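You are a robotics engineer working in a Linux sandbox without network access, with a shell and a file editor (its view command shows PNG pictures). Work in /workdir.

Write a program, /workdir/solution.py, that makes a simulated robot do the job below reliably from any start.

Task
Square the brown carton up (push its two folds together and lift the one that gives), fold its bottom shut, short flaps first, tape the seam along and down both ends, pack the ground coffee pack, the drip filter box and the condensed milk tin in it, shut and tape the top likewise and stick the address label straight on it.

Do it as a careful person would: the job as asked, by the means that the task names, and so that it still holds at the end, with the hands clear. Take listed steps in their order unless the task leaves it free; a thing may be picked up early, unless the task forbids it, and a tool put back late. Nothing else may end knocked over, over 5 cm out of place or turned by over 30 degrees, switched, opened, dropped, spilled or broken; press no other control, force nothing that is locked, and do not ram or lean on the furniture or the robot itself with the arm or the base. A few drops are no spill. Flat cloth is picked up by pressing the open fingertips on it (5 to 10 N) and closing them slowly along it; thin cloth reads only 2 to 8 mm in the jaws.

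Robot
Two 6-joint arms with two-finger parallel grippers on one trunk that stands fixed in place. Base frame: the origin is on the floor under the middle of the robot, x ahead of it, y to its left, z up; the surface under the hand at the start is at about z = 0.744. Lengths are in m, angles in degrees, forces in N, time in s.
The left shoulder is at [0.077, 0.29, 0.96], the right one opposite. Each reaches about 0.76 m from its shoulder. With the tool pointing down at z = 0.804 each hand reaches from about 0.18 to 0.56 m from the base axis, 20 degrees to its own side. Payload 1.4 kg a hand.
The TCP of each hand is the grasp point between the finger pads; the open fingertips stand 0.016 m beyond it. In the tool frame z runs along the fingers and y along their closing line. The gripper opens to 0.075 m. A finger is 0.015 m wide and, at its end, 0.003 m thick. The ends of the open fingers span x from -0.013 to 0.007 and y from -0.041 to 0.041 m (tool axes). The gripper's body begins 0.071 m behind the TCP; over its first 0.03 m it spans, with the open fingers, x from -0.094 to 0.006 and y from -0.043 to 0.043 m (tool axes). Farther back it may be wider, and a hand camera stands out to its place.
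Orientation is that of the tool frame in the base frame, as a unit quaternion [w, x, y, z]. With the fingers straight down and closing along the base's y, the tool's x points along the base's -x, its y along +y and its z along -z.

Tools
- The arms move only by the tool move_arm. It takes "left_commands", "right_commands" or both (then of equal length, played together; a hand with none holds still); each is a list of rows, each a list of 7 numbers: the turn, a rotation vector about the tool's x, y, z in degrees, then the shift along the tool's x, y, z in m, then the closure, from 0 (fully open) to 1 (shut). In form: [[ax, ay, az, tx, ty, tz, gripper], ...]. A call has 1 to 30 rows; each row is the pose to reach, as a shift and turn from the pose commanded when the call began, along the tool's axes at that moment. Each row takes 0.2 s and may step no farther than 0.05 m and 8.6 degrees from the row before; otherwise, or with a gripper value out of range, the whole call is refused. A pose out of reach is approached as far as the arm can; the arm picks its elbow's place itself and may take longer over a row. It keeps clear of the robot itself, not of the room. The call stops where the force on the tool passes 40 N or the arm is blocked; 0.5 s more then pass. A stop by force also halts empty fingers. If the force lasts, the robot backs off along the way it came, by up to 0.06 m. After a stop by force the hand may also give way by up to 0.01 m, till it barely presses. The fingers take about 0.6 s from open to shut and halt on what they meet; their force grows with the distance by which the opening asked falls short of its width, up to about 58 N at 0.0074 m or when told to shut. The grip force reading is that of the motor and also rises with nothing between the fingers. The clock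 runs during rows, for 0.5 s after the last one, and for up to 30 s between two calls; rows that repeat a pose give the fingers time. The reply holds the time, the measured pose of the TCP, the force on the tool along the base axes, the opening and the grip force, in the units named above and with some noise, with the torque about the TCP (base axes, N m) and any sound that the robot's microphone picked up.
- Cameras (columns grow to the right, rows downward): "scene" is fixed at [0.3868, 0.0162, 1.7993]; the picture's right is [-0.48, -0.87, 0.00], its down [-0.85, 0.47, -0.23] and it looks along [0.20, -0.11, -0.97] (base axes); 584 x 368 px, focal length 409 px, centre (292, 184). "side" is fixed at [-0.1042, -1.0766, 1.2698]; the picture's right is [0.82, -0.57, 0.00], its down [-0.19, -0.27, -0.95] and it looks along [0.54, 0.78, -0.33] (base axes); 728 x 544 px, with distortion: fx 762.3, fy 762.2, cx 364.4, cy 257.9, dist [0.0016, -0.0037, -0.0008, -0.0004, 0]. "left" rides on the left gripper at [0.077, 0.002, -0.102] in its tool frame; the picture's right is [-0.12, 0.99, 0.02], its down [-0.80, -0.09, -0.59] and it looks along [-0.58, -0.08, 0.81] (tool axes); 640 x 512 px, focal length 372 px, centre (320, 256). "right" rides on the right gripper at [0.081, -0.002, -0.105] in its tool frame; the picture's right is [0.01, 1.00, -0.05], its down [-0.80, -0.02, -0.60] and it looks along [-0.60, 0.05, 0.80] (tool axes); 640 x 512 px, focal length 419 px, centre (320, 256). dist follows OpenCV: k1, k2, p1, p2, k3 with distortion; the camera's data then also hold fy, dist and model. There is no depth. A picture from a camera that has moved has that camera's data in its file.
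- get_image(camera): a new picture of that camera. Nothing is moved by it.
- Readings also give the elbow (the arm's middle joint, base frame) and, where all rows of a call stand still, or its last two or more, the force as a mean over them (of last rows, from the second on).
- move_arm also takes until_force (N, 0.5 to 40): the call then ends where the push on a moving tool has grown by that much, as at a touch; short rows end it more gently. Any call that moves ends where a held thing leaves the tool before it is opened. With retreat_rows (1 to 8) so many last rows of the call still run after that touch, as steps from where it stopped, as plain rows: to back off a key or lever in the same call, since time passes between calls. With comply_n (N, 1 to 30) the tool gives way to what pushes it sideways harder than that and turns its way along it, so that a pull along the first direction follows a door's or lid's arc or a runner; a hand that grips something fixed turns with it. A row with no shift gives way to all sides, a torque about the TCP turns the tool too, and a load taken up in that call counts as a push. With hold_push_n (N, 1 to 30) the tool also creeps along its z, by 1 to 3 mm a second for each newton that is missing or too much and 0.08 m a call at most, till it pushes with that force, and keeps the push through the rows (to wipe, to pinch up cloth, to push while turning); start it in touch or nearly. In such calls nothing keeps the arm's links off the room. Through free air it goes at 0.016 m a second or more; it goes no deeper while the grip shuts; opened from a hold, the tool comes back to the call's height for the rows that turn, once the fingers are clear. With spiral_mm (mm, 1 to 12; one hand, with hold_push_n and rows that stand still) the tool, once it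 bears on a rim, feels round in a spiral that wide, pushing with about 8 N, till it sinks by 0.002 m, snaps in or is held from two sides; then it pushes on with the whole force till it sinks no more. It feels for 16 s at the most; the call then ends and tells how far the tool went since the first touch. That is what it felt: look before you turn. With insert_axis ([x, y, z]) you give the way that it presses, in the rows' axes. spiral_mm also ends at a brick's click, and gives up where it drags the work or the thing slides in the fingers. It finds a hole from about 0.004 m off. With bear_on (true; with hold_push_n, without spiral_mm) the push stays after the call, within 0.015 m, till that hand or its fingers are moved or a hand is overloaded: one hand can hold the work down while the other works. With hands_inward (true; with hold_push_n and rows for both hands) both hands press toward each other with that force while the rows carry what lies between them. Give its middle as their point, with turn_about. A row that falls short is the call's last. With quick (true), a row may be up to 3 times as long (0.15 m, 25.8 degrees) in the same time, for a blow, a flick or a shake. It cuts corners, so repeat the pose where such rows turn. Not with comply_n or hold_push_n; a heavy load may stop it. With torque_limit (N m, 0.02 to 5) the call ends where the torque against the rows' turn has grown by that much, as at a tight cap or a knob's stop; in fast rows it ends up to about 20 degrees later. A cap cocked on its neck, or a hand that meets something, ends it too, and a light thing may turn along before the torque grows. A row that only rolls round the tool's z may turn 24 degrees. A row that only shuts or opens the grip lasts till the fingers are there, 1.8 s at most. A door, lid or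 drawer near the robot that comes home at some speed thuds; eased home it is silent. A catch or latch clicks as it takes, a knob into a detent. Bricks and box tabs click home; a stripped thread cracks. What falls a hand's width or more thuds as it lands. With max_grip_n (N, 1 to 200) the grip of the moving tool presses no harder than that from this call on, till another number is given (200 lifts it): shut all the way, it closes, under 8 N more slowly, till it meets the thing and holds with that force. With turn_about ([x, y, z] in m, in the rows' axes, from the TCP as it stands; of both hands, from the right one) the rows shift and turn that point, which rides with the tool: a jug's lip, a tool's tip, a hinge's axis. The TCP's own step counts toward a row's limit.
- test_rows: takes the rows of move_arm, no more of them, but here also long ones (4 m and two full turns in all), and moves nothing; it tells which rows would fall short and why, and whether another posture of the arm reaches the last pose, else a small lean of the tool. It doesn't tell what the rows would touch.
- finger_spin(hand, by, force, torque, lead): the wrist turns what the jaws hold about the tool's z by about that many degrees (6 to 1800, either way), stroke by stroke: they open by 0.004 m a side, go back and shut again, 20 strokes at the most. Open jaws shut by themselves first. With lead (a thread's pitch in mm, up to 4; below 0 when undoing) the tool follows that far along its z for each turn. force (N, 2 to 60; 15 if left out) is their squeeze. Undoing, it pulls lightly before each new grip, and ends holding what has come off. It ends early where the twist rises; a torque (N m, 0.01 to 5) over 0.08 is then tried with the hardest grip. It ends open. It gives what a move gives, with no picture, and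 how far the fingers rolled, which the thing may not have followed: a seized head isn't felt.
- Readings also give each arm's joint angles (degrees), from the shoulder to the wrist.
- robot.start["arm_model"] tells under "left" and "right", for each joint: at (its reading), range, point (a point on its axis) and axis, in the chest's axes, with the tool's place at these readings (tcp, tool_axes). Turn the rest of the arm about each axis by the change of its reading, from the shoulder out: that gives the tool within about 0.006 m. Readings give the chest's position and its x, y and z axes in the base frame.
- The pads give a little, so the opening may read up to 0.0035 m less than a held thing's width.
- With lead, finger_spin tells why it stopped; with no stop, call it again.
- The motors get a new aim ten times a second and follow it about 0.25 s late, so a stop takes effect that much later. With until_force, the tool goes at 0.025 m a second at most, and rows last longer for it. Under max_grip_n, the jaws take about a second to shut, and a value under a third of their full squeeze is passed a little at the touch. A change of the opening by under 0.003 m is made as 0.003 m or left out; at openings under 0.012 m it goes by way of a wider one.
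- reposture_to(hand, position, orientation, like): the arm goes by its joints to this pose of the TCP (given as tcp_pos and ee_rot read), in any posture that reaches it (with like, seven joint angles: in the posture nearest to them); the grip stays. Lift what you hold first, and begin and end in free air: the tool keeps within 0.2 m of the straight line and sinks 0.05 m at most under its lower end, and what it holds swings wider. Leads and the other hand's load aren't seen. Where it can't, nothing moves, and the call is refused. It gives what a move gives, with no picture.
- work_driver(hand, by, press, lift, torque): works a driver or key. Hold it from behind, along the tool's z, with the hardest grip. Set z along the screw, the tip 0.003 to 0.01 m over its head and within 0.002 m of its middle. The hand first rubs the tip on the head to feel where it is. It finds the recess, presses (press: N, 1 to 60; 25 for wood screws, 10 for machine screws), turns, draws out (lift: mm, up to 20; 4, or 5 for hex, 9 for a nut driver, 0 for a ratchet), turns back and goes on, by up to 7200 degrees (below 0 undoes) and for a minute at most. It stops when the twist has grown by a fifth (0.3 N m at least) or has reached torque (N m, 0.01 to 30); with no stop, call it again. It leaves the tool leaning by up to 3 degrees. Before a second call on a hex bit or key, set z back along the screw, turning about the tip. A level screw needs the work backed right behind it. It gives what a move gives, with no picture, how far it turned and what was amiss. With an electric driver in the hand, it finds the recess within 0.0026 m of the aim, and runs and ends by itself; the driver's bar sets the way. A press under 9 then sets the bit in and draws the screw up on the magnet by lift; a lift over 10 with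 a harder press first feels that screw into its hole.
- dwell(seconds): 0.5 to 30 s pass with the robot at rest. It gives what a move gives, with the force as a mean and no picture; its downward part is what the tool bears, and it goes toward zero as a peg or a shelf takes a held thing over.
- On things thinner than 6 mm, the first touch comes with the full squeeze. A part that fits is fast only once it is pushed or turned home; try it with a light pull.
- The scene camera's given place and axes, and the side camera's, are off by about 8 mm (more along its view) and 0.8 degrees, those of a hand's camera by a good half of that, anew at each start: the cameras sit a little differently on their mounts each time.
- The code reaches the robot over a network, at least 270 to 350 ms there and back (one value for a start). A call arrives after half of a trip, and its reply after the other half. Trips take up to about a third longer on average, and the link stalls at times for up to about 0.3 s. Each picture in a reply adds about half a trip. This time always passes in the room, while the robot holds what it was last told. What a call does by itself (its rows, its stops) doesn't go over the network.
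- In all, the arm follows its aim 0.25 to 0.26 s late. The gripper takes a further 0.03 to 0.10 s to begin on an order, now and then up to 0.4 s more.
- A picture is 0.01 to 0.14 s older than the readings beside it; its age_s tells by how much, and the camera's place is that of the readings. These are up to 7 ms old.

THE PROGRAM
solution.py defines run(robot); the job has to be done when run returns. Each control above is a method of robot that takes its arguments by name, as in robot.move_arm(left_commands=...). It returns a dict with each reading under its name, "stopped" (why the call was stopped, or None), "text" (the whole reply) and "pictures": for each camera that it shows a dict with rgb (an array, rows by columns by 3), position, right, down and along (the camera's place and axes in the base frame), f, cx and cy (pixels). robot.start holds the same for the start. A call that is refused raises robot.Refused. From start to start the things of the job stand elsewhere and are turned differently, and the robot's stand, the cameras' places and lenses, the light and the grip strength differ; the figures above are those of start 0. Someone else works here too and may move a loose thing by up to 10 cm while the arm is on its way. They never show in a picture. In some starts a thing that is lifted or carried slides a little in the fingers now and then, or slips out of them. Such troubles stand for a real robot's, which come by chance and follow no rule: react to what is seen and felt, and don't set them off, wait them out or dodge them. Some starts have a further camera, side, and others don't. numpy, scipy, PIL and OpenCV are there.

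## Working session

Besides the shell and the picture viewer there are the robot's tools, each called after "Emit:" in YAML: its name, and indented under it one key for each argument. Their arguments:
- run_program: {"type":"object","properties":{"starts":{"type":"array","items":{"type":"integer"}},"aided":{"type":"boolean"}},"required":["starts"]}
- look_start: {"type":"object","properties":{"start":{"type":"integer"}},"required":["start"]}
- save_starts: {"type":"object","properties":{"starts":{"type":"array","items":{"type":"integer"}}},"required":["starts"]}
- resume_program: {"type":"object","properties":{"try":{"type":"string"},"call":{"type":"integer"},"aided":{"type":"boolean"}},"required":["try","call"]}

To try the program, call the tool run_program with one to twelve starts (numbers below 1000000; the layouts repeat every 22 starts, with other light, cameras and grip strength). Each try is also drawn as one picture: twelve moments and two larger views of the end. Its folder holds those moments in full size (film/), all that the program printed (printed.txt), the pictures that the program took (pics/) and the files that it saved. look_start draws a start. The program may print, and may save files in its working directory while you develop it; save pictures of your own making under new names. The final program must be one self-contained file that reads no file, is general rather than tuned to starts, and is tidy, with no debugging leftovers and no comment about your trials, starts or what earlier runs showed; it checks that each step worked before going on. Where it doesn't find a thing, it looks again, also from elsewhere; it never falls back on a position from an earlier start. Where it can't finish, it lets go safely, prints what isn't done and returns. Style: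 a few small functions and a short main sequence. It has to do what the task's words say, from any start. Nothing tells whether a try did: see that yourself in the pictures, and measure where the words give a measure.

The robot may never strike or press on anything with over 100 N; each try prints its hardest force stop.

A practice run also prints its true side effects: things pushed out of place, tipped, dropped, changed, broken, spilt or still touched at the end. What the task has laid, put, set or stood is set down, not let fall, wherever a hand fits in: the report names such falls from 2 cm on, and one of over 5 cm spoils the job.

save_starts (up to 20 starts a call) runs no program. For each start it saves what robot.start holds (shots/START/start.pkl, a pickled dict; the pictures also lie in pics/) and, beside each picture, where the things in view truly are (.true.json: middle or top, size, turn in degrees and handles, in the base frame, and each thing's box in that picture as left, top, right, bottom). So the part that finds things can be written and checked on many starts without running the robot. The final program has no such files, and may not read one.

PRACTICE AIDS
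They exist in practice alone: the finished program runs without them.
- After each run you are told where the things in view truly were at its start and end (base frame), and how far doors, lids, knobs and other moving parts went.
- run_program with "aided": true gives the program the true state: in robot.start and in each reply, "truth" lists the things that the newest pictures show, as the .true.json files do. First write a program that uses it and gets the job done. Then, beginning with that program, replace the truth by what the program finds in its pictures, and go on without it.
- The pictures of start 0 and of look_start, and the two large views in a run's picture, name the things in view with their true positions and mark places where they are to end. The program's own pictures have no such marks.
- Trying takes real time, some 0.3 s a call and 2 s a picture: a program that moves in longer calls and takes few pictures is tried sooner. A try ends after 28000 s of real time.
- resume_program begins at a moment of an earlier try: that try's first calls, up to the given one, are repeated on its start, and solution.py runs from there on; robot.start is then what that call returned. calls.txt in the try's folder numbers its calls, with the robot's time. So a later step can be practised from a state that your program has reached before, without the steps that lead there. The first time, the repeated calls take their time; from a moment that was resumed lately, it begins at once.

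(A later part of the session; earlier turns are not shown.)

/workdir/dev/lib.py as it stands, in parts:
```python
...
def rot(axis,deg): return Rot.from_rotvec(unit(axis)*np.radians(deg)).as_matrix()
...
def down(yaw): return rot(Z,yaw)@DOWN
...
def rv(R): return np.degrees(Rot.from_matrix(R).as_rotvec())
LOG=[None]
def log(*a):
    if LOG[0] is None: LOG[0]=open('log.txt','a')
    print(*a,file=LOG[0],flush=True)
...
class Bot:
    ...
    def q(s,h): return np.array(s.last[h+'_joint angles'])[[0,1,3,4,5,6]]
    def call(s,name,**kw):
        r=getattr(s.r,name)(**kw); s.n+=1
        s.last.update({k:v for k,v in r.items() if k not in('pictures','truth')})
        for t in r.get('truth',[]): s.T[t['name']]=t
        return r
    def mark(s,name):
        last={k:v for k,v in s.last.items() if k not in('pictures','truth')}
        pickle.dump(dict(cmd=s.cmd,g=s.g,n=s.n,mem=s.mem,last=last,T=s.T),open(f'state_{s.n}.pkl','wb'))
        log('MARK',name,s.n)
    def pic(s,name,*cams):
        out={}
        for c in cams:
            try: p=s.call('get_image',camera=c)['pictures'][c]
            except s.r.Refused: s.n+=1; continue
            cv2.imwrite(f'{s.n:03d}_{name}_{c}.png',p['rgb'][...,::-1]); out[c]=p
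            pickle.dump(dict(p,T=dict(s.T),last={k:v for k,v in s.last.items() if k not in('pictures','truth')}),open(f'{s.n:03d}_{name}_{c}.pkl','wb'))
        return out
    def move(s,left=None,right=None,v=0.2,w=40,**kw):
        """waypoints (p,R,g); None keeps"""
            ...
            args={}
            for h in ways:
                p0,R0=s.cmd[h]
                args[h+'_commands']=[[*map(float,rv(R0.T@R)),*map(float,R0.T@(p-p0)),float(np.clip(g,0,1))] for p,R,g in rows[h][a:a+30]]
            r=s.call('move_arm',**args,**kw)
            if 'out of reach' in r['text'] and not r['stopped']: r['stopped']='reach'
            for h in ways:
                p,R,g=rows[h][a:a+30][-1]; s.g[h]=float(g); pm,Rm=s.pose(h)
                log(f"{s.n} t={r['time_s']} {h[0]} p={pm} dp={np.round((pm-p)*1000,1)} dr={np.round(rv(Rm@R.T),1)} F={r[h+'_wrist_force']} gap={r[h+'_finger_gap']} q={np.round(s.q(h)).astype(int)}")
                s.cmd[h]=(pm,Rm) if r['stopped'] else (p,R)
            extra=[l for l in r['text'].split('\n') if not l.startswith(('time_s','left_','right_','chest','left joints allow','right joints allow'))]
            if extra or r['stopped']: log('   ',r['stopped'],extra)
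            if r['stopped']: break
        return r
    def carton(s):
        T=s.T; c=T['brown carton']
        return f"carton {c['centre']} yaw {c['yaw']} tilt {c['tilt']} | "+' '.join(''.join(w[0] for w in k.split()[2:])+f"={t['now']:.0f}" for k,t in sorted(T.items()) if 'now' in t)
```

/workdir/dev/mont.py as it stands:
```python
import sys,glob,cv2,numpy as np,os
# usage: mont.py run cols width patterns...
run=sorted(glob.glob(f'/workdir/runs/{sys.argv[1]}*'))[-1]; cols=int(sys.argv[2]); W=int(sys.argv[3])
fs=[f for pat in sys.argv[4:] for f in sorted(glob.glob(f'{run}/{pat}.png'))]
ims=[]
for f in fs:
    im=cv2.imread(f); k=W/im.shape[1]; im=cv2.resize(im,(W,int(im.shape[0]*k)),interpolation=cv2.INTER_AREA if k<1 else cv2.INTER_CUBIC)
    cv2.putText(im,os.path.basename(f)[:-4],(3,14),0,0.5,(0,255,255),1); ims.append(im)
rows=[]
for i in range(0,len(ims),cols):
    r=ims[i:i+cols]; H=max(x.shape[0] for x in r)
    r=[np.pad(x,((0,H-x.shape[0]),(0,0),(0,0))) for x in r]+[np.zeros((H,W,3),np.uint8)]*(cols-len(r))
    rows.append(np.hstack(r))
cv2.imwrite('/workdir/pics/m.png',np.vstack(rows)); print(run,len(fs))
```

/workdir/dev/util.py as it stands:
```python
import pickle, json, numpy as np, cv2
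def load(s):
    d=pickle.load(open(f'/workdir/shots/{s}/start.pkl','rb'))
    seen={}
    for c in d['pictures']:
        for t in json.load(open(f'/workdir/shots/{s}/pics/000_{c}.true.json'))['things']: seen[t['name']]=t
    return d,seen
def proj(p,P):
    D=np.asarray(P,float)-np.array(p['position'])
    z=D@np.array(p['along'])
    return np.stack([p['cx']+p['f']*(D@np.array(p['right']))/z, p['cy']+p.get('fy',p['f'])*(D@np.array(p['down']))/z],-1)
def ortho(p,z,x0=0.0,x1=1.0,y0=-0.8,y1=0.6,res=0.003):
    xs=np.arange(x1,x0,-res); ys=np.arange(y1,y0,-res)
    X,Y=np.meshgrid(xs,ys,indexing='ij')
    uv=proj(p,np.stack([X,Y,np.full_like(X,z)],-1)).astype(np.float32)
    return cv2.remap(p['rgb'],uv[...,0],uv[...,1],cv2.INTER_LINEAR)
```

View /workdir/pics/m.png

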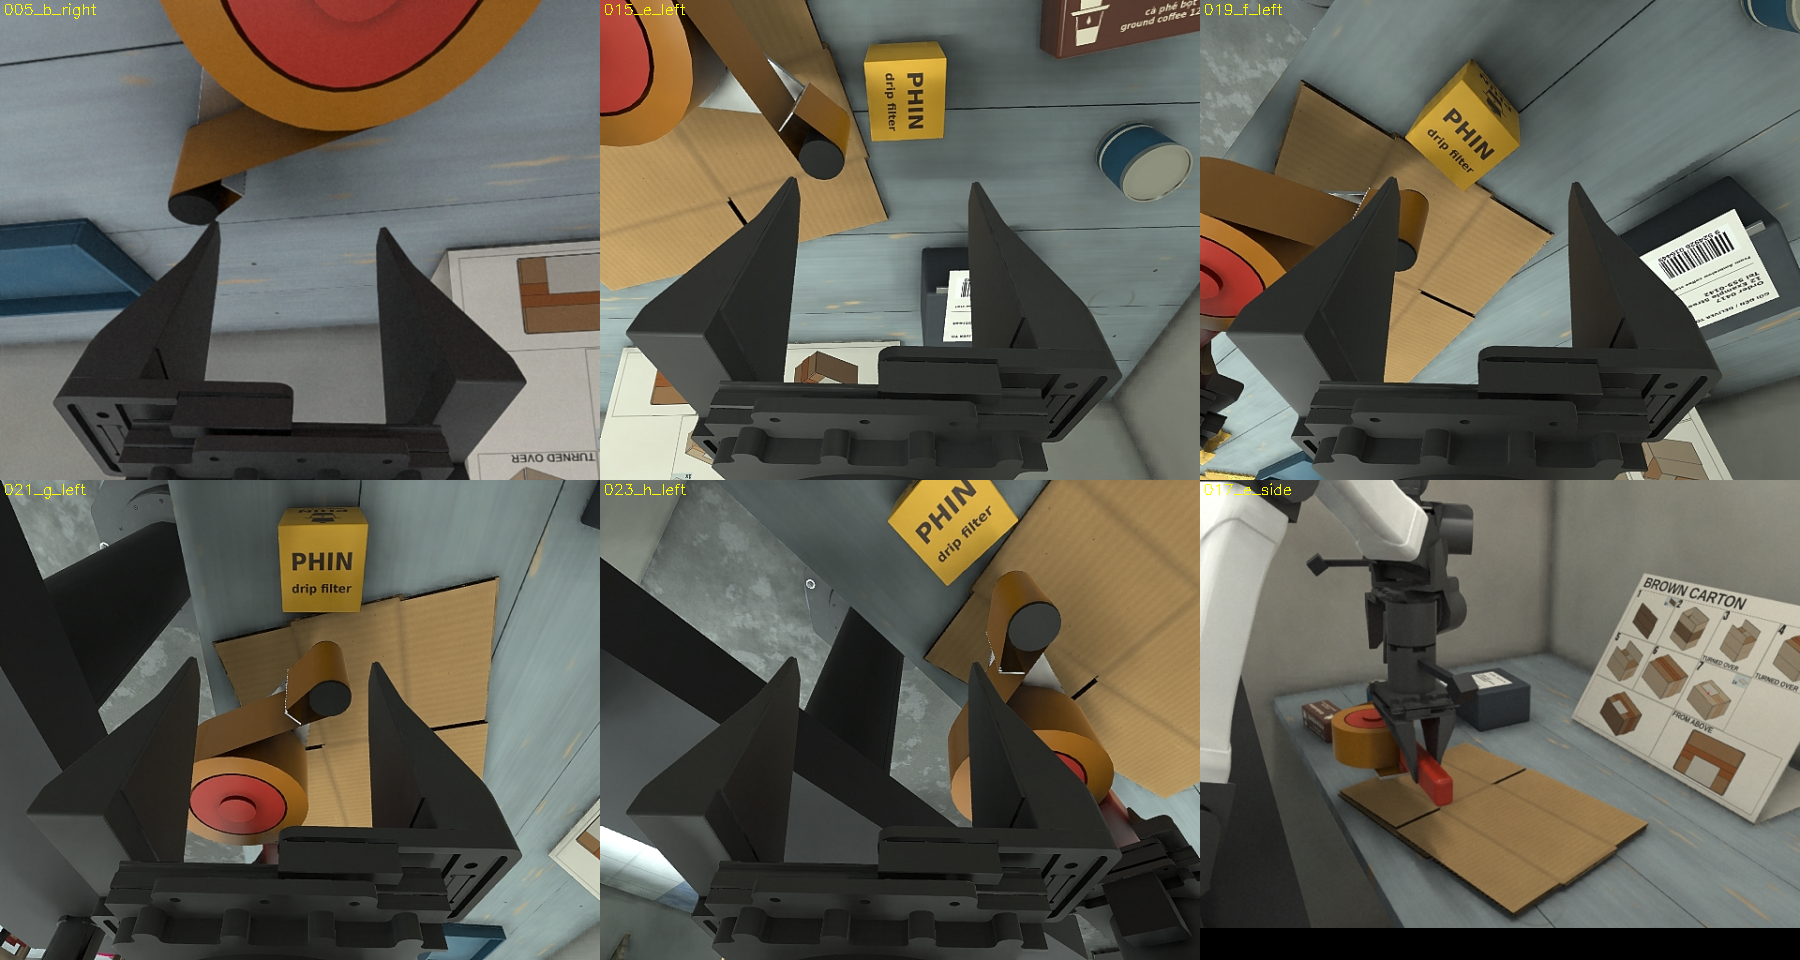

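```bash
cd /workdir && cat >> dev/util.py <<'EOF'
def rect(p,c,yaw,half=(0.2,0.12),res=0.0005,grid=0.02,ex=None,ey=None):
    """top view about c: image right = u (yaw), image up = v"""
    a=np.radians(yaw); u=np.array([np.cos(a),np.sin(a),0]); v=np.array([-np.sin(a),np.cos(a),0])
    if ex is not None: u,v=ex,ey
    us=np.arange(-half[0],half[0],res); vs=np.arange(half[1],-half[1],-res)
    U,V=np.meshgrid(us,vs)
    uv=proj(p,np.asarray(c)+U[...,None]*u+V[...,None]*v).astype(np.float32)
    im=cv2.remap(p['rgb'],uv[...,0],uv[...,1],cv2.INTER_CUBIC)[...,::-1].copy()
    if grid:
        for i in range(-30,31):
            for j in range(-30,31):
                cv2.circle(im,(int((i*grid+half[0])/res),int((half[1]-j*grid)/res)),3 if i%5==0 and j%5==0 else 1,(0,255,0),-1)
    return im
def pk(run,pat):
    import glob
    return pickle.load(open(sorted(glob.glob(f'/workdir/runs/{run}*/{pat}.pkl'))[-1],'rb'))
EOF
python3 - <<'EOF'
import sys; sys.path.insert(0,'dev')
from util import *
a=rect(pk('005','*a_scene'),[0.472,-0.34,0.79],-8,half=(0.18,0.09),res=0.0005)
b=rect(pk('005','*a_right'),[0.472,-0.34,0.79],-8,half=(0.18,0.09),res=0.0005)
c=rect(pk('005','*e_left'),[0.315,-0.002,0.871],90,half=(0.18,0.09),res=0.0005)
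d=rect(pk('004','*e_right'),[0.541,-0.551,0.798],39,half=(0.18,0.09),res=0.0005)
e=cv2.resize(cv2.imread('runs/005_start10/015_e_left.png')[40:200,80:320],None,fx=3,fy=3,interpolation=cv2.INTER_CUBIC)
f=cv2.resize(cv2.imread('runs/005_start10/023_h_left.png')[85:245,330:570],None,fx=3,fy=3,interpolation=cv2.INTER_CUBIC)
cv2.imwrite('pics/m.png',np.vstack([np.hstack([a,b]),np.hstack([c,d]),np.hstack([e,f])]))
EOF
```

```text
(no output)
```

View /workdir/pics/m.png

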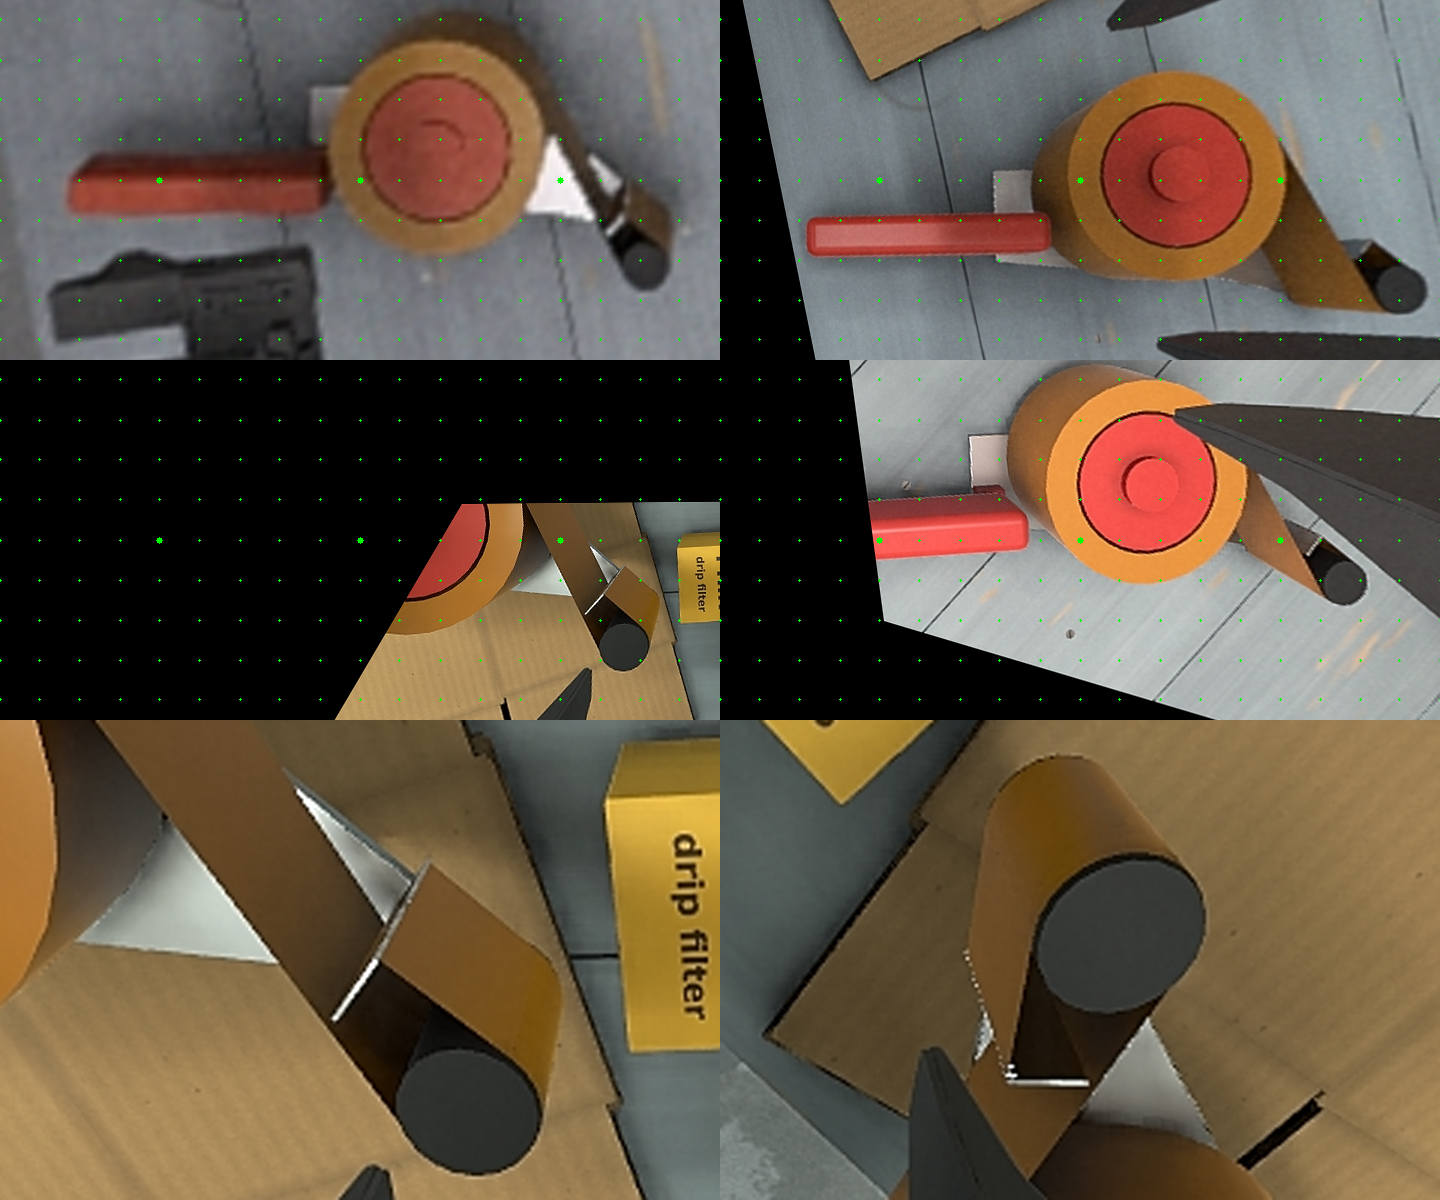

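```bash
cd /workdir
cat > solution.py <<'EOF'
import sys
sys.path.insert(0,'/workdir/dev')
from lib import *
def run(robot):
    b=Bot(robot)
    b.pic('a','scene')
    c=b.T['brown carton']; zt=c['foot_top_z'][0]; yaw=c['yaw']
    O=np.array([*c['centre'][:2],zt]); u=rot(Z,yaw)@X; v=rot(Z,yaw)@Y
    P=lambda x,y,z:O+x*u+y*v+z*Z
    D=down(yaw+90)
    def tip(p,R,g=1): return (p-R@[0,0,0.016],R,g)
    RL=rot(v,-50)@D; RR=rot(v,35)@D
    b.move(left=tip(P(-0.13,0,0.06),RL),right=tip(P(0.285,0,0.06),RR))
    for z in (0.02,0.008,0.002,-0.003):
        b.move(left=tip(P(-0.13,0,z),RL),right=tip(P(0.285,0,z),RR),v=0.1)
    b.pic('b','side','left','right')
    b.move(left=tip(P(-0.112,0,-0.002),RL),right=tip(P(0.255,0,0),RR),v=0.05); log(b.carton())
    b.move(left=tip(P(-0.112,0,-0.002),RL),right=tip(P(0.245,0,0.002),RR),v=0.05); log(b.carton())
    b.pic('c','side')
    for a in (10,20,35,50,65,80,90,100,110):
        r=0.14
        RR=rot(v,35-a*0.3)@D
        b.move(left=tip(P(-0.112,0,-0.002),RL),right=tip(P(0.11+r*np.cos(np.radians(a)),0,r*np.sin(np.radians(a))),RR),v=0.08); log(a,b.carton())
        if a in (20,50,90,110): b.pic(f'd{a}','side')
    b.mark('sq')
    b.move(right=tip(P(0.15,0,0.14),RR),v=0.05); log(b.carton())
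    b.move(right=tip(P(0.25,0,0.14),RR),v=0.1); log(b.carton())
    b.pic('e','side','scene')
    for i in range(3):
        b.call('dwell',seconds=4); log(b.carton())
EOF
```

```text
(no output)
```

Emit:
run_program:
  starts: [16]
  aided: true

```text
start 16: the program ran to its end; ended at 54 s after 32 calls; force stops 4, the hardest at 47 N; side effects: parcel milk is still touched; picture: runs/006_start16/film.png
truly, at the start (base frame, m): brown carton middle [0.436, -0.098, 0.736], turned -79.0 degrees; ground coffee pack middle [0.423, 0.283, 0.755], turned -97.0 degrees; brown carton inside top [0.392, -0.106, 0.813], turned -79.0 degrees; drip filter box middle [0.524, 0.223, 0.767], turned 29.0 degrees; condensed milk tin middle [0.456, 0.076, 0.765], turned 147.0 degrees; address label middle [0.669, 0.129, 0.81], turned -115.0 degrees; brown carton left bottom flap middle [0.346, -0.08, 0.743], turned to 0.0 degrees (shut 90.0, open 0.0); brown carton front bottom flap middle [0.349, -0.115, 0.736], turned to 0.0 degrees (shut 90.0, open 0.0); brown carton left wall middle [0.429, -0.063, 0.743], turned to 2.0 degrees (shut 90.0, open 0.0); brown carton back bottom flap middle [0.379, -0.262, 0.745], turned to 0.0 degrees (shut 90.0, open 0.0); brown carton back wall middle [0.466, -0.244, 0.745], turned to 178.0 degrees (shut 90.0, open 0.0); brown carton right bottom flap middle [0.39, -0.296, 0.739], turned to -0.0 degrees (shut 90.0, open 0.0); brown carton left top flap middle [0.512, -0.046, 0.743], turned to 0.0 degrees (shut 90.0, open 0.0); brown carton front top flap middle [0.523, -0.08, 0.736], turned to 0.0 degrees (shut 90.0, open 0.0); brown carton right wall middle [0.473, -0.279, 0.739], turned to 2.0 degrees (shut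 90.0, open 0.0); brown carton back top flap middle [0.553, -0.227, 0.745], turned to 0.0 degrees (shut 90.0, open 0.0)
truly, at the end (base frame, m): brown carton middle [0.446, -0.085, 0.736], turned -81.0 degrees; ground coffee pack middle [0.423, 0.283, 0.755], turned -97.0 degrees; brown carton inside top [0.402, -0.092, 0.813], turned -81.0 degrees; drip filter box middle [0.524, 0.223, 0.767], turned 29.0 degrees; condensed milk tin middle [0.479, 0.06, 0.769], turned 163.0 degrees; address label middle [0.669, 0.129, 0.81], turned -115.0 degrees; brown carton left wall middle [0.44, -0.05, 0.743], turned to 2.0 degrees (shut 90.0, open 0.0); brown carton left top flap middle [0.524, -0.037, 0.743], turned to 0.4 degrees (shut 90.0, open 0.0); brown carton left bottom flap middle [0.356, -0.063, 0.743], turned to 0.2 degrees (shut 90.0, open 0.0); brown carton front top flap middle [0.533, -0.071, 0.736], turned to 0.0 degrees (shut 90.0, open 0.0); brown carton front bottom flap middle [0.358, -0.099, 0.736], turned to 0.2 degrees (shut 90.0, open 0.0); brown carton right wall middle [0.474, -0.268, 0.739], turned to 2.0 degrees (shut 90.0, open 0.0); brown carton back wall middle [0.468, -0.233, 0.745], turned to 178.0 degrees (shut 90.0, open 0.0); brown carton right bottom flap middle [0.39, -0.281, 0.739], turned to -0.0 degrees (shut 90.0, open 0.0); brown carton right top flap middle [0.558, -0.255, 0.739], turned to -0.0 degrees (shut 90.0, open 0.0); brown carton back bottom flap middle [0.381, -0.247, 0.745], turned to 0.4 degrees (shut 90.0, open 0.0)
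truly, parts that move: brown carton left bottom flap turns from 90 (shut) to 0 (open) degrees: 0 at the start, 0 to 0.2 on the way, 0.2 at the end; brown carton front bottom flap turns from 90 (shut) to 0 (open) degrees: 0 at the start, 0 to 0.2 on the way, 0.2 at the end; brown carton left wall turns from 90 (shut) to 0 (open) degrees: 2 at the start, 2 to 2.1 on the way, 2 at the end; brown carton back bottom flap turns from 90 (shut) to 0 (open) degrees: 0 at the start, 0 to 0.4 on the way, 0.4 at the end; brown carton back wall turns from 90 (shut) to 0 (open) degrees: 178 at the start, 177.9 to 178 on the way, 178 at the end; brown carton right bottom flap turns from 90 (shut) to 0 (open) degrees: -0 at the start, -0 to -0 on the way, -0 at the end; brown carton left top flap turns from 90 (shut) to 0 (open) degrees: 0 at the start, 0 to 0.5 on the way, 0.4 at the end; brown carton front top flap turns from 90 (shut) to 0 (open) degrees: 0 at the start, -0.2 to 0.2 on the way, 0 at the end
```

```bash
cd /workdir && python3 dev/mont.py 0 3 520 '*_side' '*b_left' '*b_right' && cat $(ls -d runs/* | tail -1)/log.txt | cut -c1-130
```

```text
/workdir/runs/006_start16 9
2 t=3.4 l p=[0.4082 0.0413 0.8055] dp=[-0.7 -0.3  1.2] dr=[ 0.7 -0.5 -0.5] F=[-1.4, 1.3, 1.3] gap=0.0 q=[ 19  38 114  -3  49  41]
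2 t=3.4 r p=[ 0.4802 -0.3645  0.8175] dp=[-11.9  22.3  10.4] dr=[-3.1 -0.9 -0.7] F=[-6.9, 1.8, 0.4] gap=0.0 q=[-17  70  38  87  62
    reach ['right hand out of reach, approached as far as the arm can: row 9 (row 9: joint 4 at its end (1 is at the shoulder); sh
3 t=4.8 l p=[0.4065 0.0313 0.7969] dp=[ -2.4 -10.3  32.6] dr=[-5.9 -0.5 -2.8] F=[-5.3, 2.7, 14.1] gap=0.0 q=[ 19  43 114 -10  42  
3 t=4.8 r p=[ 0.4811 -0.3698  0.7992] dp=[-11.   17.   32.1] dr=[-1.8 -0.6 -0.9] F=[-5.5, 1.8, 0.8] gap=0.0 q=[-18  74  36  87  61
    reach ['right hand out of reach, approached as far as the arm can: row 2 (row 2: joint 4 at its end (1 is at the shoulder); sh
4 t=6.3 l p=[0.4102 0.0289 0.7925] dp=[  1.3 -12.7  40.2] dr=[-8.8 -1.6 -4.1] F=[-6.2, 6.7, 28.4] gap=0.0 q=[ 18  46 113 -14  39  
4 t=6.3 r p=[ 0.4813 -0.3735  0.7851] dp=[-10.8  13.3  30. ] dr=[-1.3 -0.6 -0.3] F=[1.0, 0.1, 0.7] gap=0.0 q=[-18  77  33  88  61 
    reach ['right hand out of reach, approached as far as the arm can: row 2 (row 2: joint 4 at its end (1 is at the shoulder); sh
5 t=7.7 l p=[0.4127 0.026  0.7979] dp=[  3.8 -15.6  51.6] dr=[-11.1  -2.8  -4.6] F=[0.4, 1.6, 7.3] gap=0.0 q=[ 18  46 113 -17  38 
5 t=7.7 r p=[ 0.482  -0.3765  0.7726] dp=[-10.1  10.3  23.5] dr=[-1.  -0.4 -0.5] F=[5.7, -2.2, -1.2] gap=0.0 q=[-18  79  31  88  6
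    stopped in row 3 (left hand): the force on the tool passed its limit at 47 N (the readings are from after the stop); the comma
6 t=8.9 l p=[0.4104 0.0246 0.7932] dp=[  1.5 -17.   51.9] dr=[-12.8  -3.3  -5.8] F=[-5.2, 7.4, 27.1] gap=0.0 q=[ 18  47 113 -20  3
6 t=8.9 r p=[ 0.4864 -0.3792  0.7657] dp=[-5.7  7.6 21.6] dr=[-1.3 -1.2 -0.6] F=[-6.4, 2.7, 0.9] gap=0.0 q=[-18  81  28  88  61 -3
    reach ['right hand out of reach, approached as far as the arm can: row 2 (row 2: joint 4 at its end (1 is at the shoulder); sh
10 t=12.3 l p=[0.4189 0.0129 0.7972] dp=[  6.6 -11.1  54.9] dr=[-13.9  -5.5  -6.6] F=[-0.7, 2.3, 9.5] gap=0.0 q=[ 19  48 111 -22  
10 t=12.3 r p=[ 0.4805 -0.3684  0.7526] dp=[ -5.9 -11.1   5.5] dr=[-0.7  0.5  0.1] F=[-3.3, 1.3, -0.4] gap=0.0 q=[-18  81  32  86 
    stopped in row 6 (left hand): the force on the tool passed its limit at 42 N (the readings are from after the stop); the comma
carton [0.436, -0.098, 0.736] yaw -79.0 tilt 0 | bbf=0 btf=0 bw=178 fbf=0 ftf=0 lbf=0 ltf=0 lw=2 rbf=-0 rtf=-0 rw=2
11 t=14.7 l p=[0.4199 0.0074 0.7974] dp=[  7.6 -16.6  55.1] dr=[-14.3  -6.2  -6.9] F=[-2.3, 3.7, 9.0] gap=0.0 q=[ 20  49 111 -23  
11 t=14.7 r p=[ 0.4774 -0.3617  0.7509] dp=[ -7.1 -14.2   1.8] dr=[-2.1  1.2  1.4] F=[1.0, -1.1, 1.9] gap=0.0 q=[-16  79  36  83  
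    stopped in row 6 (left hand): the force on the tool passed its limit at 41 N (the readings are from after the stop); the comma
carton [0.436, -0.097, 0.736] yaw -79.0 tilt 0 | bbf=0 btf=0 bw=178 fbf=0 ftf=0 lbf=0 ltf=0 lw=2 rbf=-0 rtf=-0 rw=2
13 t=16.9 l p=[0.4161 0.0054 0.787 ] dp=[  3.8 -18.6  44.7] dr=[-12.2  -4.7  -6.2] F=[-5.9, 13.9, 33.5] gap=0.0 q=[ 21  50 111 -22
13 t=16.9 r p=[ 0.4841 -0.3604  0.7643] dp=[ -0.8 -10.8  -7.6] dr=[-2.3 -0.8  1.5] F=[2.1, -6.8, -2.2] gap=0.0 q=[-15  74  42  79 
    None ['stops so far: 3, the hardest at 47 N']
10 carton [0.439, -0.098, 0.74] yaw -78.0 tilt 2 | bbf=0 btf=0 bw=178 fbf=0 ftf=-0 lbf=0 ltf=0 lw=2 rbf=-0 rtf=-0 rw=2
14 t=18.1 l p=[0.4162 0.005  0.7867] dp=[  3.9 -19.   44.4] dr=[-12.2  -4.6  -6.1] F=[-5.6, 13.5, 33.6] gap=0.0 q=[ 21  50 111 -22
14 t=18.1 r p=[ 0.4853 -0.3578  0.7871] dp=[  1.7 -15.1  -8.8] dr=[-3.7 -1.1  2. ] F=[7.1, -9.4, -1.5] gap=0.0 q=[-14  68  47  77 
    None ['stops so far: 3, the hardest at 47 N']
20 carton [0.439, -0.099, 0.747] yaw -77.0 tilt 5 | bbf=0 btf=0 bw=178 fbf=0 ftf=-0 lbf=0 ltf=0 lw=2 rbf=-0 rtf=-0 rw=2
16 t=20.1 l p=[0.4161 0.0047 0.7862] dp=[  3.8 -19.3  43.9] dr=[-12.1  -4.6  -6. ] F=[-6.0, 12.8, 32.5] gap=0.0 q=[ 21  50 111 -22
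16 t=20.1 r p=[ 0.4833 -0.3509  0.8198] dp=[  3.2 -25.8  -9.1] dr=[-6.3 -1.5  2.6] F=[6.2, -12.5, 2.1] gap=0.0 q=[-11  60  54  74 
    None ['stops so far: 3, the hardest at 47 N']
35 carton [0.439, -0.098, 0.757] yaw -78.0 tilt 11 | bbf=0 btf=0 bw=178 fbf=0 ftf=-0 lbf=0 ltf=0 lw=2 rbf=-0 rtf=-0 rw=2
17 t=21.7 l p=[0.4161 0.0047 0.7861] dp=[  3.8 -19.3  43.8] dr=[-12.   -4.4  -6. ] F=[-5.3, 12.5, 32.0] gap=0.0 q=[ 21  50 111 -22
17 t=21.7 r p=[ 0.4812 -0.3408  0.8482] dp=[  6.  -41.1  -8.1] dr=[-10.3  -2.    3.6] F=[6.3, -17.7, 2.8] gap=0.0 q=[ -7  53  59  
    None ['stops so far: 3, the hardest at 47 N']
50 carton [0.439, -0.097, 0.765] yaw -78.0 tilt 15 | bbf=0 btf=0 bw=178 fbf=0 ftf=-0 lbf=0 ltf=0 lw=2 rbf=-0 rtf=-0 rw=2
19 t=23.6 l p=[0.416  0.0043 0.7859] dp=[  3.7 -19.7  43.6] dr=[-11.9  -4.3  -5.8] F=[-5.0, 11.5, 30.8] gap=0.0 q=[ 21  50 111 -22
19 t=23.6 r p=[ 0.4755 -0.3283  0.8736] dp=[  6.4 -60.   -2.7] dr=[-15.1  -2.2   4.4] F=[4.7, -22.7, 6.9] gap=0.0 q=[ -2  47  63  
    None ['stops so far: 3, the hardest at 47 N']
65 carton [0.437, -0.094, 0.773] yaw -78.0 tilt 19 | bbf=0 btf=0 bw=178 fbf=-0 ftf=0 lbf=0 ltf=0 lw=2 rbf=-0 rtf=-0 rw=2
20 t=25.1 l p=[0.4182 0.0051 0.7846] dp=[  5.9 -18.9  42.3] dr=[-11.3  -4.7  -5.2] F=[-5.1, 13.4, 34.2] gap=0.0 q=[ 21  50 111 -22
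20 t=25.1 r p=[ 0.4636 -0.3064  0.8934] dp=[  1.4 -73.6   5.8] dr=[-18.8  -1.3   4.3] F=[4.8, -27.7, 11.5] gap=0.0 q=[  4  43  66 
    None ['stops so far: 3, the hardest at 47 N']
80 carton [0.437, -0.079, 0.779] yaw -81.0 tilt 23 | bbf=0 btf=0 bw=178 fbf=-0 ftf=0 lbf=0 ltf=0 lw=2 rbf=-0 rtf=-0 rw=2
21 t=26.9 l p=[0.4246 0.0041 0.7962] dp=[ 12.3 -19.9  53.9] dr=[-12.9  -6.7  -5.6] F=[-2.8, 6.8, 12.6] gap=0.0 q=[ 20  49 110 -24 
21 t=26.9 r p=[ 0.4473 -0.3053  0.9102] dp=[-10.1 -97.1  20.4] dr=[-25.4   2.    5.9] F=[-5.2, -4.4, 0.8] gap=0.0 q=[  7  42  66  
    stopped in row 2 (right hand): the arm was blocked (hand on something outside); the commanded pose is now the measured one ['s
90 carton [0.432, -0.075, 0.783] yaw -84.0 tilt 25 | bbf=0 btf=0 bw=178 fbf=-0 ftf=0 lbf=0 ltf=0 lw=2 rbf=-0 rtf=-0 rw=2
23 t=30.2 l p=[0.4272 0.0065 0.796 ] dp=[ 14.9 -17.5  53.7] dr=[-12.6  -7.2  -5.2] F=[-1.8, 7.4, 13.6] gap=0.0 q=[ 20  49 111 -24 
23 t=30.2 r p=[ 0.4176 -0.2906  0.9257] dp=[ -35.  -107.1   37.9] dr=[-27.9   8.9   8.2] F=[-5.6, -4.9, 0.7] gap=0.0 q=[ 12  42  6
    stopped in row 8 (right hand): the arm was blocked (hand on something outside); the commanded pose is now the measured one ['s
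100 carton [0.424, -0.065, 0.787] yaw -89.0 tilt 28 | bbf=0 btf=0 bw=178 fbf=-0 ftf=0 lbf=0 ltf=0 lw=2 rbf=-0 rtf=-0 rw=2
24 t=33.0 l p=[0.4315 0.0078 0.7967] dp=[ 19.2 -16.2  54.4] dr=[-12.4  -8.3  -4.9] F=[-0.8, 7.2, 12.2] gap=0.0 q=[ 20  48 111 -24 
24 t=33.0 r p=[ 0.4099 -0.2796  0.9339] dp=[ -38.1 -120.1   52.4] dr=[-30.8  10.8   9.5] F=[0.6, -3.6, 2.3] gap=0.0 q=[ 15  43  65
    stopped in row 9 (left hand): the force on the tool passed its limit at 46 N (the readings are from after the stop); the comma
110 carton [0.424, -0.058, 0.79] yaw -91.0 tilt 29 | bbf=0 btf=0 bw=178 fbf=-0 ftf=0 lbf=0 ltf=0 lw=2 rbf=-0 rtf=-0 rw=2
MARK sq 25
26 t=36.0 r p=[ 0.4471 -0.2965  0.898 ] dp=[-17.6 -50.7   8. ] dr=[-14.6   4.    2.1] F=[5.2, -16.0, 8.1] gap=0.0 q=[  6  43  66  
    None ['stops so far: 6, the hardest at 47 N']
carton [0.436, -0.066, 0.78] yaw -85.0 tilt 23 | bbf=0 btf=0 bw=178 fbf=-0 ftf=0 lbf=0 ltf=0 lw=2 rbf=-0 rtf=-0 rw=2
27 t=37.8 r p=[ 0.4834 -0.3356  0.8834] dp=[-0.4  8.4 -6.6] dr=[ 1.6 -0.4 -1.1] F=[-6.6, 1.0, 0.1] gap=0.0 q=[ -5  48  59  74  86 
    None ['stops so far: 6, the hardest at 47 N']
carton [0.446, -0.085, 0.736] yaw -81.0 tilt 0 | bbf=0 btf=0 bw=178 fbf=0 ftf=0 lbf=0 ltf=0 lw=2 rbf=-0 rtf=-0 rw=2
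carton [0.446, -0.085, 0.736] yaw -81.0 tilt 0 | bbf=0 btf=0 bw=178 fbf=0 ftf=0 lbf=0 ltf=0 lw=2 rbf=-0 rtf=-0 rw=2
carton [0.446, -0.085, 0.736] yaw -81.0 tilt 0 | bbf=0 btf=0 bw=178 fbf=0 ftf=0 lbf=0 ltf=0 lw=2 rbf=-0 rtf=-0 rw=2
carton [0.446, -0.085, 0.736] yaw -81.0 tilt 0 | bbf=0 btf=0 bw=178 fbf=0 ftf=0 lbf=0 ltf=0 lw=2 rbf=-0 rtf=-0 rw=2
```

View /workdir/pics/m.png

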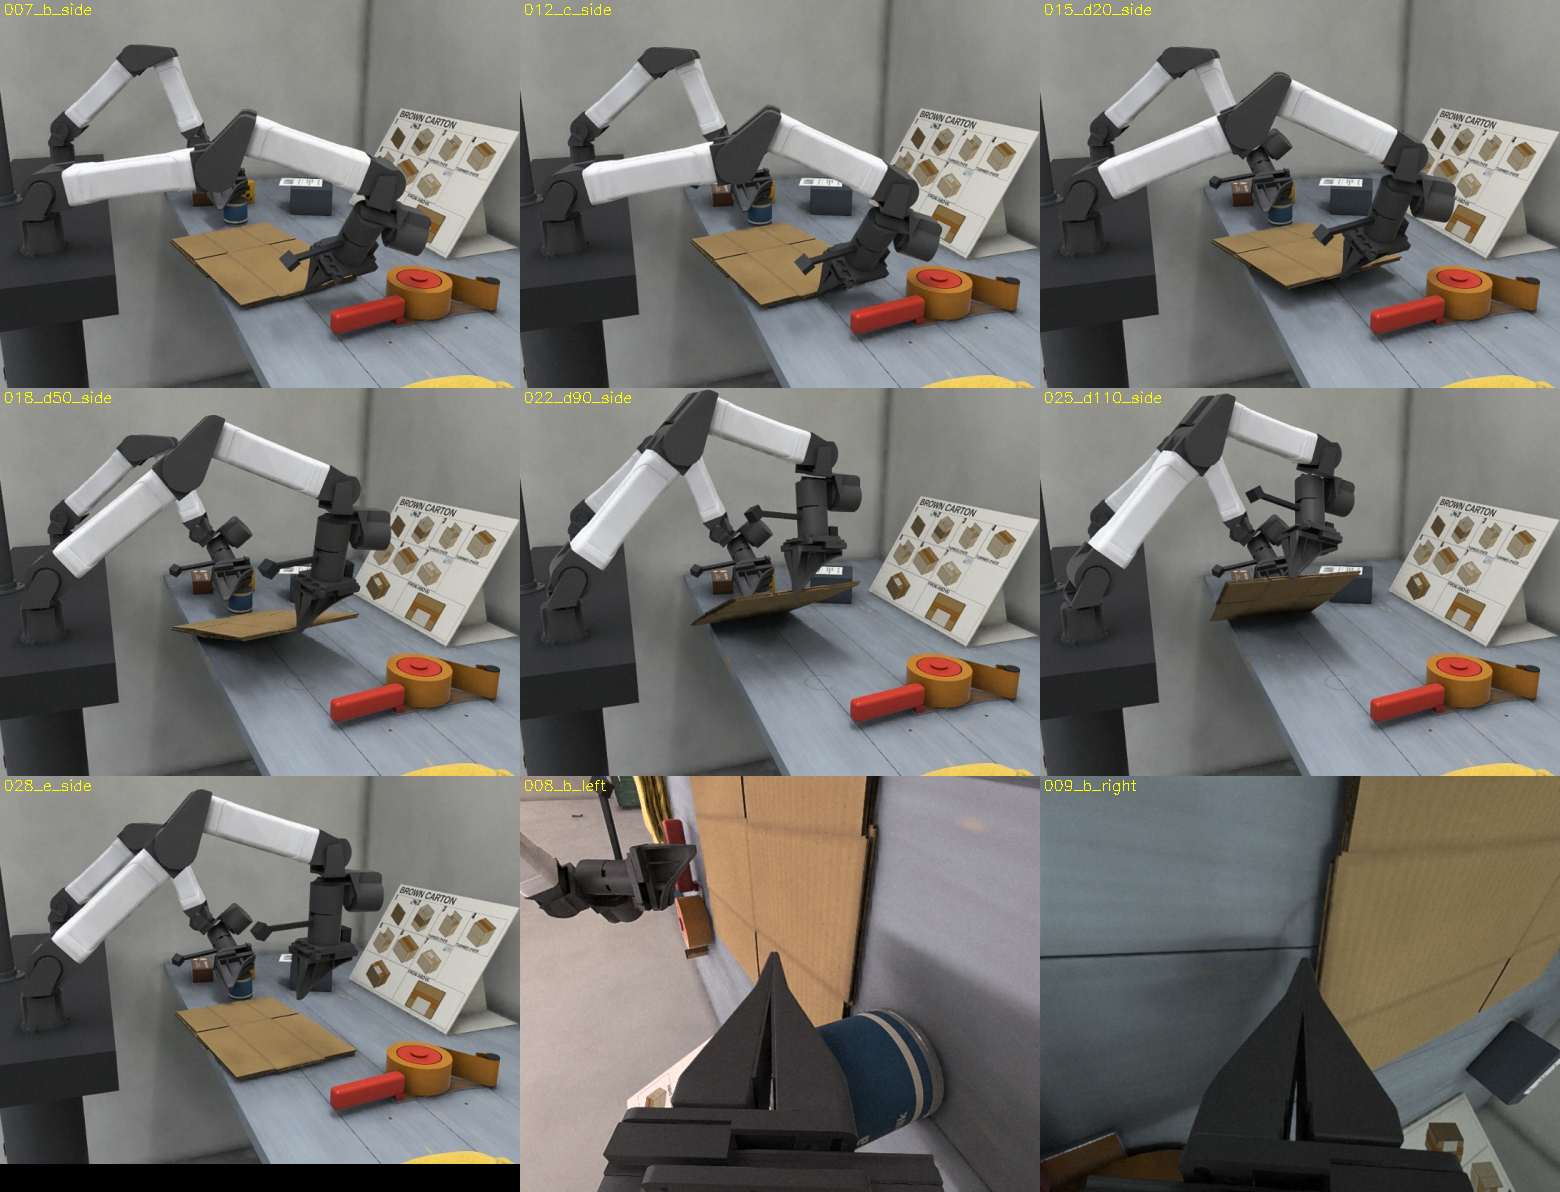

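```bash
cd /workdir && python3 - <<'EOF'
import sys; sys.path.insert(0,'dev')
from util import *
from lib import *
for s in range(22):
    d,T=load(s); c=T['brown carton inside']; R=rot(Z,c['yaw']); O=np.array(c['top'])+R@[0,0.045,0]
    print(s,c['yaw'],np.round(O[:2],2),[tuple(np.round((R.T@(T[k]['centre']-O))[:2],2).tolist()) for k in('ground coffee pack','drip filter box','condensed milk tin','address label')])
s=open('dev/lib.py').read()
s=s.replace("""log(f"{s.n} t={r['time_s']} {h[0]} p={pm} dp={np.round((pm-p)*1000,1)} dr={np.round(rv(Rm@R.T),1)} F={r[h+'_wrist_force']} gap={r[h+'_finger_gap']} q={np.round(s.q(h)).astype(int)}")""",
"""log(f"#{s.n} {h[0]} p={I(pm*1000)} dp={I((pm-p)*1000)} dr={I(rv(Rm@R.T))} F={I(r[h+'_wrist_force'])} g={r[h+'_finger_gap']*1000:.0f} q={I(s.q(h))}")""")
s=s.replace("LOG=[None]","def I(v): return ','.join(str(int(round(x))) for x in v)\nLOG=[None]")
s=s.replace("'right joints allow'))]","'right joints allow','stops so far'))]")
s=s.replace("""        return f"carton {c['centre']} yaw {c['yaw']} tilt {c['tilt']} | "+' '.join(''.join(w[0] for w in k.split()[2:])+f"={t['now']:.0f}" for k,t in sorted(T.items()) if 'now' in t)""",
"""        return f"carton {I(np.array(c['centre'])*1000)} yaw {c['yaw']:.0f} tilt {c['tilt']} | "+' '.join(''.join(w[0] for w in k.split()[2:])+f"={t['now']:.1f}" for k,t in sorted(T.items()) if 'now' in t and abs(t['now'])>1 and 'back wall' not in k)""")
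open('dev/lib.py','w').write(s)
EOF
```

```text
0 -63.0 [ 0.49 -0.15] [(-0.26, 0.17), (-0.24, 0.04), (-0.34, 0.24), (-0.0, 0.23)]
1 -87.0 [ 0.45 -0.15] [(-0.24, -0.01), (-0.32, 0.11), (-0.18, 0.07), (-0.25, 0.25)]
2 -83.0 [ 0.46 -0.06] [(-0.32, -0.08), (-0.17, 0.0), (-0.32, 0.07), (-0.18, 0.16)]
3 -83.0 [ 0.36 -0.09] [(-0.36, -0.01), (-0.23, -0.03), (-0.37, 0.06), (-0.28, 0.29)]
4 -91.0 [ 0.41 -0.1 ] [(-0.26, -0.11), (-0.17, 0.03), (-0.37, 0.11), (-0.23, 0.16)]
5 -117.0 [ 0.43 -0.26] [(-0.2, -0.1), (-0.34, 0.02), (-0.34, -0.1), (-0.24, 0.19)]
6 -111.0 [ 0.43 -0.05] [(-0.27, -0.15), (-0.16, -0.06), (-0.28, -0.05), (-0.24, 0.07)]
7 -97.0 [ 0.49 -0.15] [(-0.25, -0.05), (-0.36, -0.01), (-0.2, 0.1), (-0.35, 0.14)]
8 -44.0 [ 0.49 -0.22] [(-0.31, 0.26), (-0.18, 0.13), (-0.26, 0.38), (-0.11, 0.28)]
9 -31.0 [ 0.43 -0.16] [(-0.17, 0.21), (-0.13, 0.38), (-0.05, 0.49), (0.04, 0.31)]
10 -72.0 [0.41 0.04] [(-0.33, -0.02), (-0.16, -0.01), (-0.35, 0.11), (-0.18, 0.22)]
11 -5.0 [ 0.46 -0.18] [(0.01, 0.36), (-0.0, 0.24), (-0.04, 0.49), (0.2, 0.34)]
12 -129.0 [ 0.47 -0.16] [(-0.27, -0.06), (-0.15, -0.07), (-0.14, -0.16), (-0.21, 0.06)]
13 -116.0 [ 0.29 -0.19] [(-0.17, -0.01), (-0.37, 0.2), (-0.3, 0.03), (-0.18, 0.28)]
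14 -99.0 [ 0.47 -0.18] [(-0.29, -0.05), (-0.23, 0.05), (-0.43, 0.04), (-0.29, 0.19)]
15 -56.0 [ 0.48 -0.06] [(-0.22, 0.08), (-0.34, 0.24), (-0.21, 0.23), (-0.1, 0.3)]
16 -79.0 [ 0.44 -0.1 ] [(-0.38, 0.06), (-0.3, 0.15), (-0.17, 0.05), (-0.18, 0.27)]
17 -97.0 [ 0.48 -0.1 ] [(-0.23, -0.13), (-0.19, 0.03), (-0.36, -0.06), (-0.21, 0.13)]
18 -81.0 [ 0.46 -0.11] [(-0.37, 0.08), (-0.24, 0.03), (-0.32, 0.2), (-0.2, 0.25)]
19 -13.0 [ 0.45 -0.06] [(-0.13, 0.3), (0.0, 0.27), (-0.13, 0.15), (0.12, 0.3)]
20 -68.0 [ 0.43 -0.04] [(-0.28, -0.03), (-0.23, 0.08), (-0.42, 0.14), (-0.21, 0.27)]
21 -32.0 [ 0.47 -0.05] [(-0.21, 0.19), (-0.07, 0.22), (-0.19, 0.33), (0.03, 0.27)]
```

```bash
cd /workdir && cat > solution.py <<'EOF'
import sys
sys.path.insert(0,'/workdir/dev')
from lib import *
def tip(p,R,g=1): return (p-R@[0,0,0.016],R,g)
def run(robot):
    b=Bot(robot)
    b.pic('a','scene')
    c=b.T['brown carton']; zt=c['foot_top_z'][0]; yaw=c['yaw']
    O=np.array([*c['centre'][:2],zt]); u=rot(Z,yaw)@X; v=rot(Z,yaw)@Y
    P=lambda x,y,z:O+x*u+y*v+z*Z
    D=down(yaw+90)
    RL=rot(v,-10)@D; RR=rot(v,10)@D
    b.move(left=tip(P(-0.13,0,0.06),RL),right=tip(P(0.28,0,0.06),RR))
    for z in (0.008,0.0,-0.005):
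        b.move(left=tip(P(-0.13,0,z),RL),right=tip(P(0.28,0,z),RR),v=0.1)
    b.mark('down')
    for d in (0.01,0.025,0.04,0.055):
        b.move(left=tip(P(-0.113+d,0,-0.002),rot(v,-10-d*200)@D),right=tip(P(0.263-d,0,-0.002),rot(v,10+d*200)@D),v=0.05); log(d,b.carton())
    b.pic('b','left','right','side')
    b.mark('pushed')
    for z in (0.005,0.015,0.03,0.05):
        b.move(left=tip(P(-0.113+d,0,-0.002),rot(v,-10-d*200)@D),right=tip(P(0.263-d,0,z),rot(v,10+d*200)@D),v=0.05); log(z,b.carton())
    b.pic('c','left','right','side')
EOF
```

```text
(no output)
```

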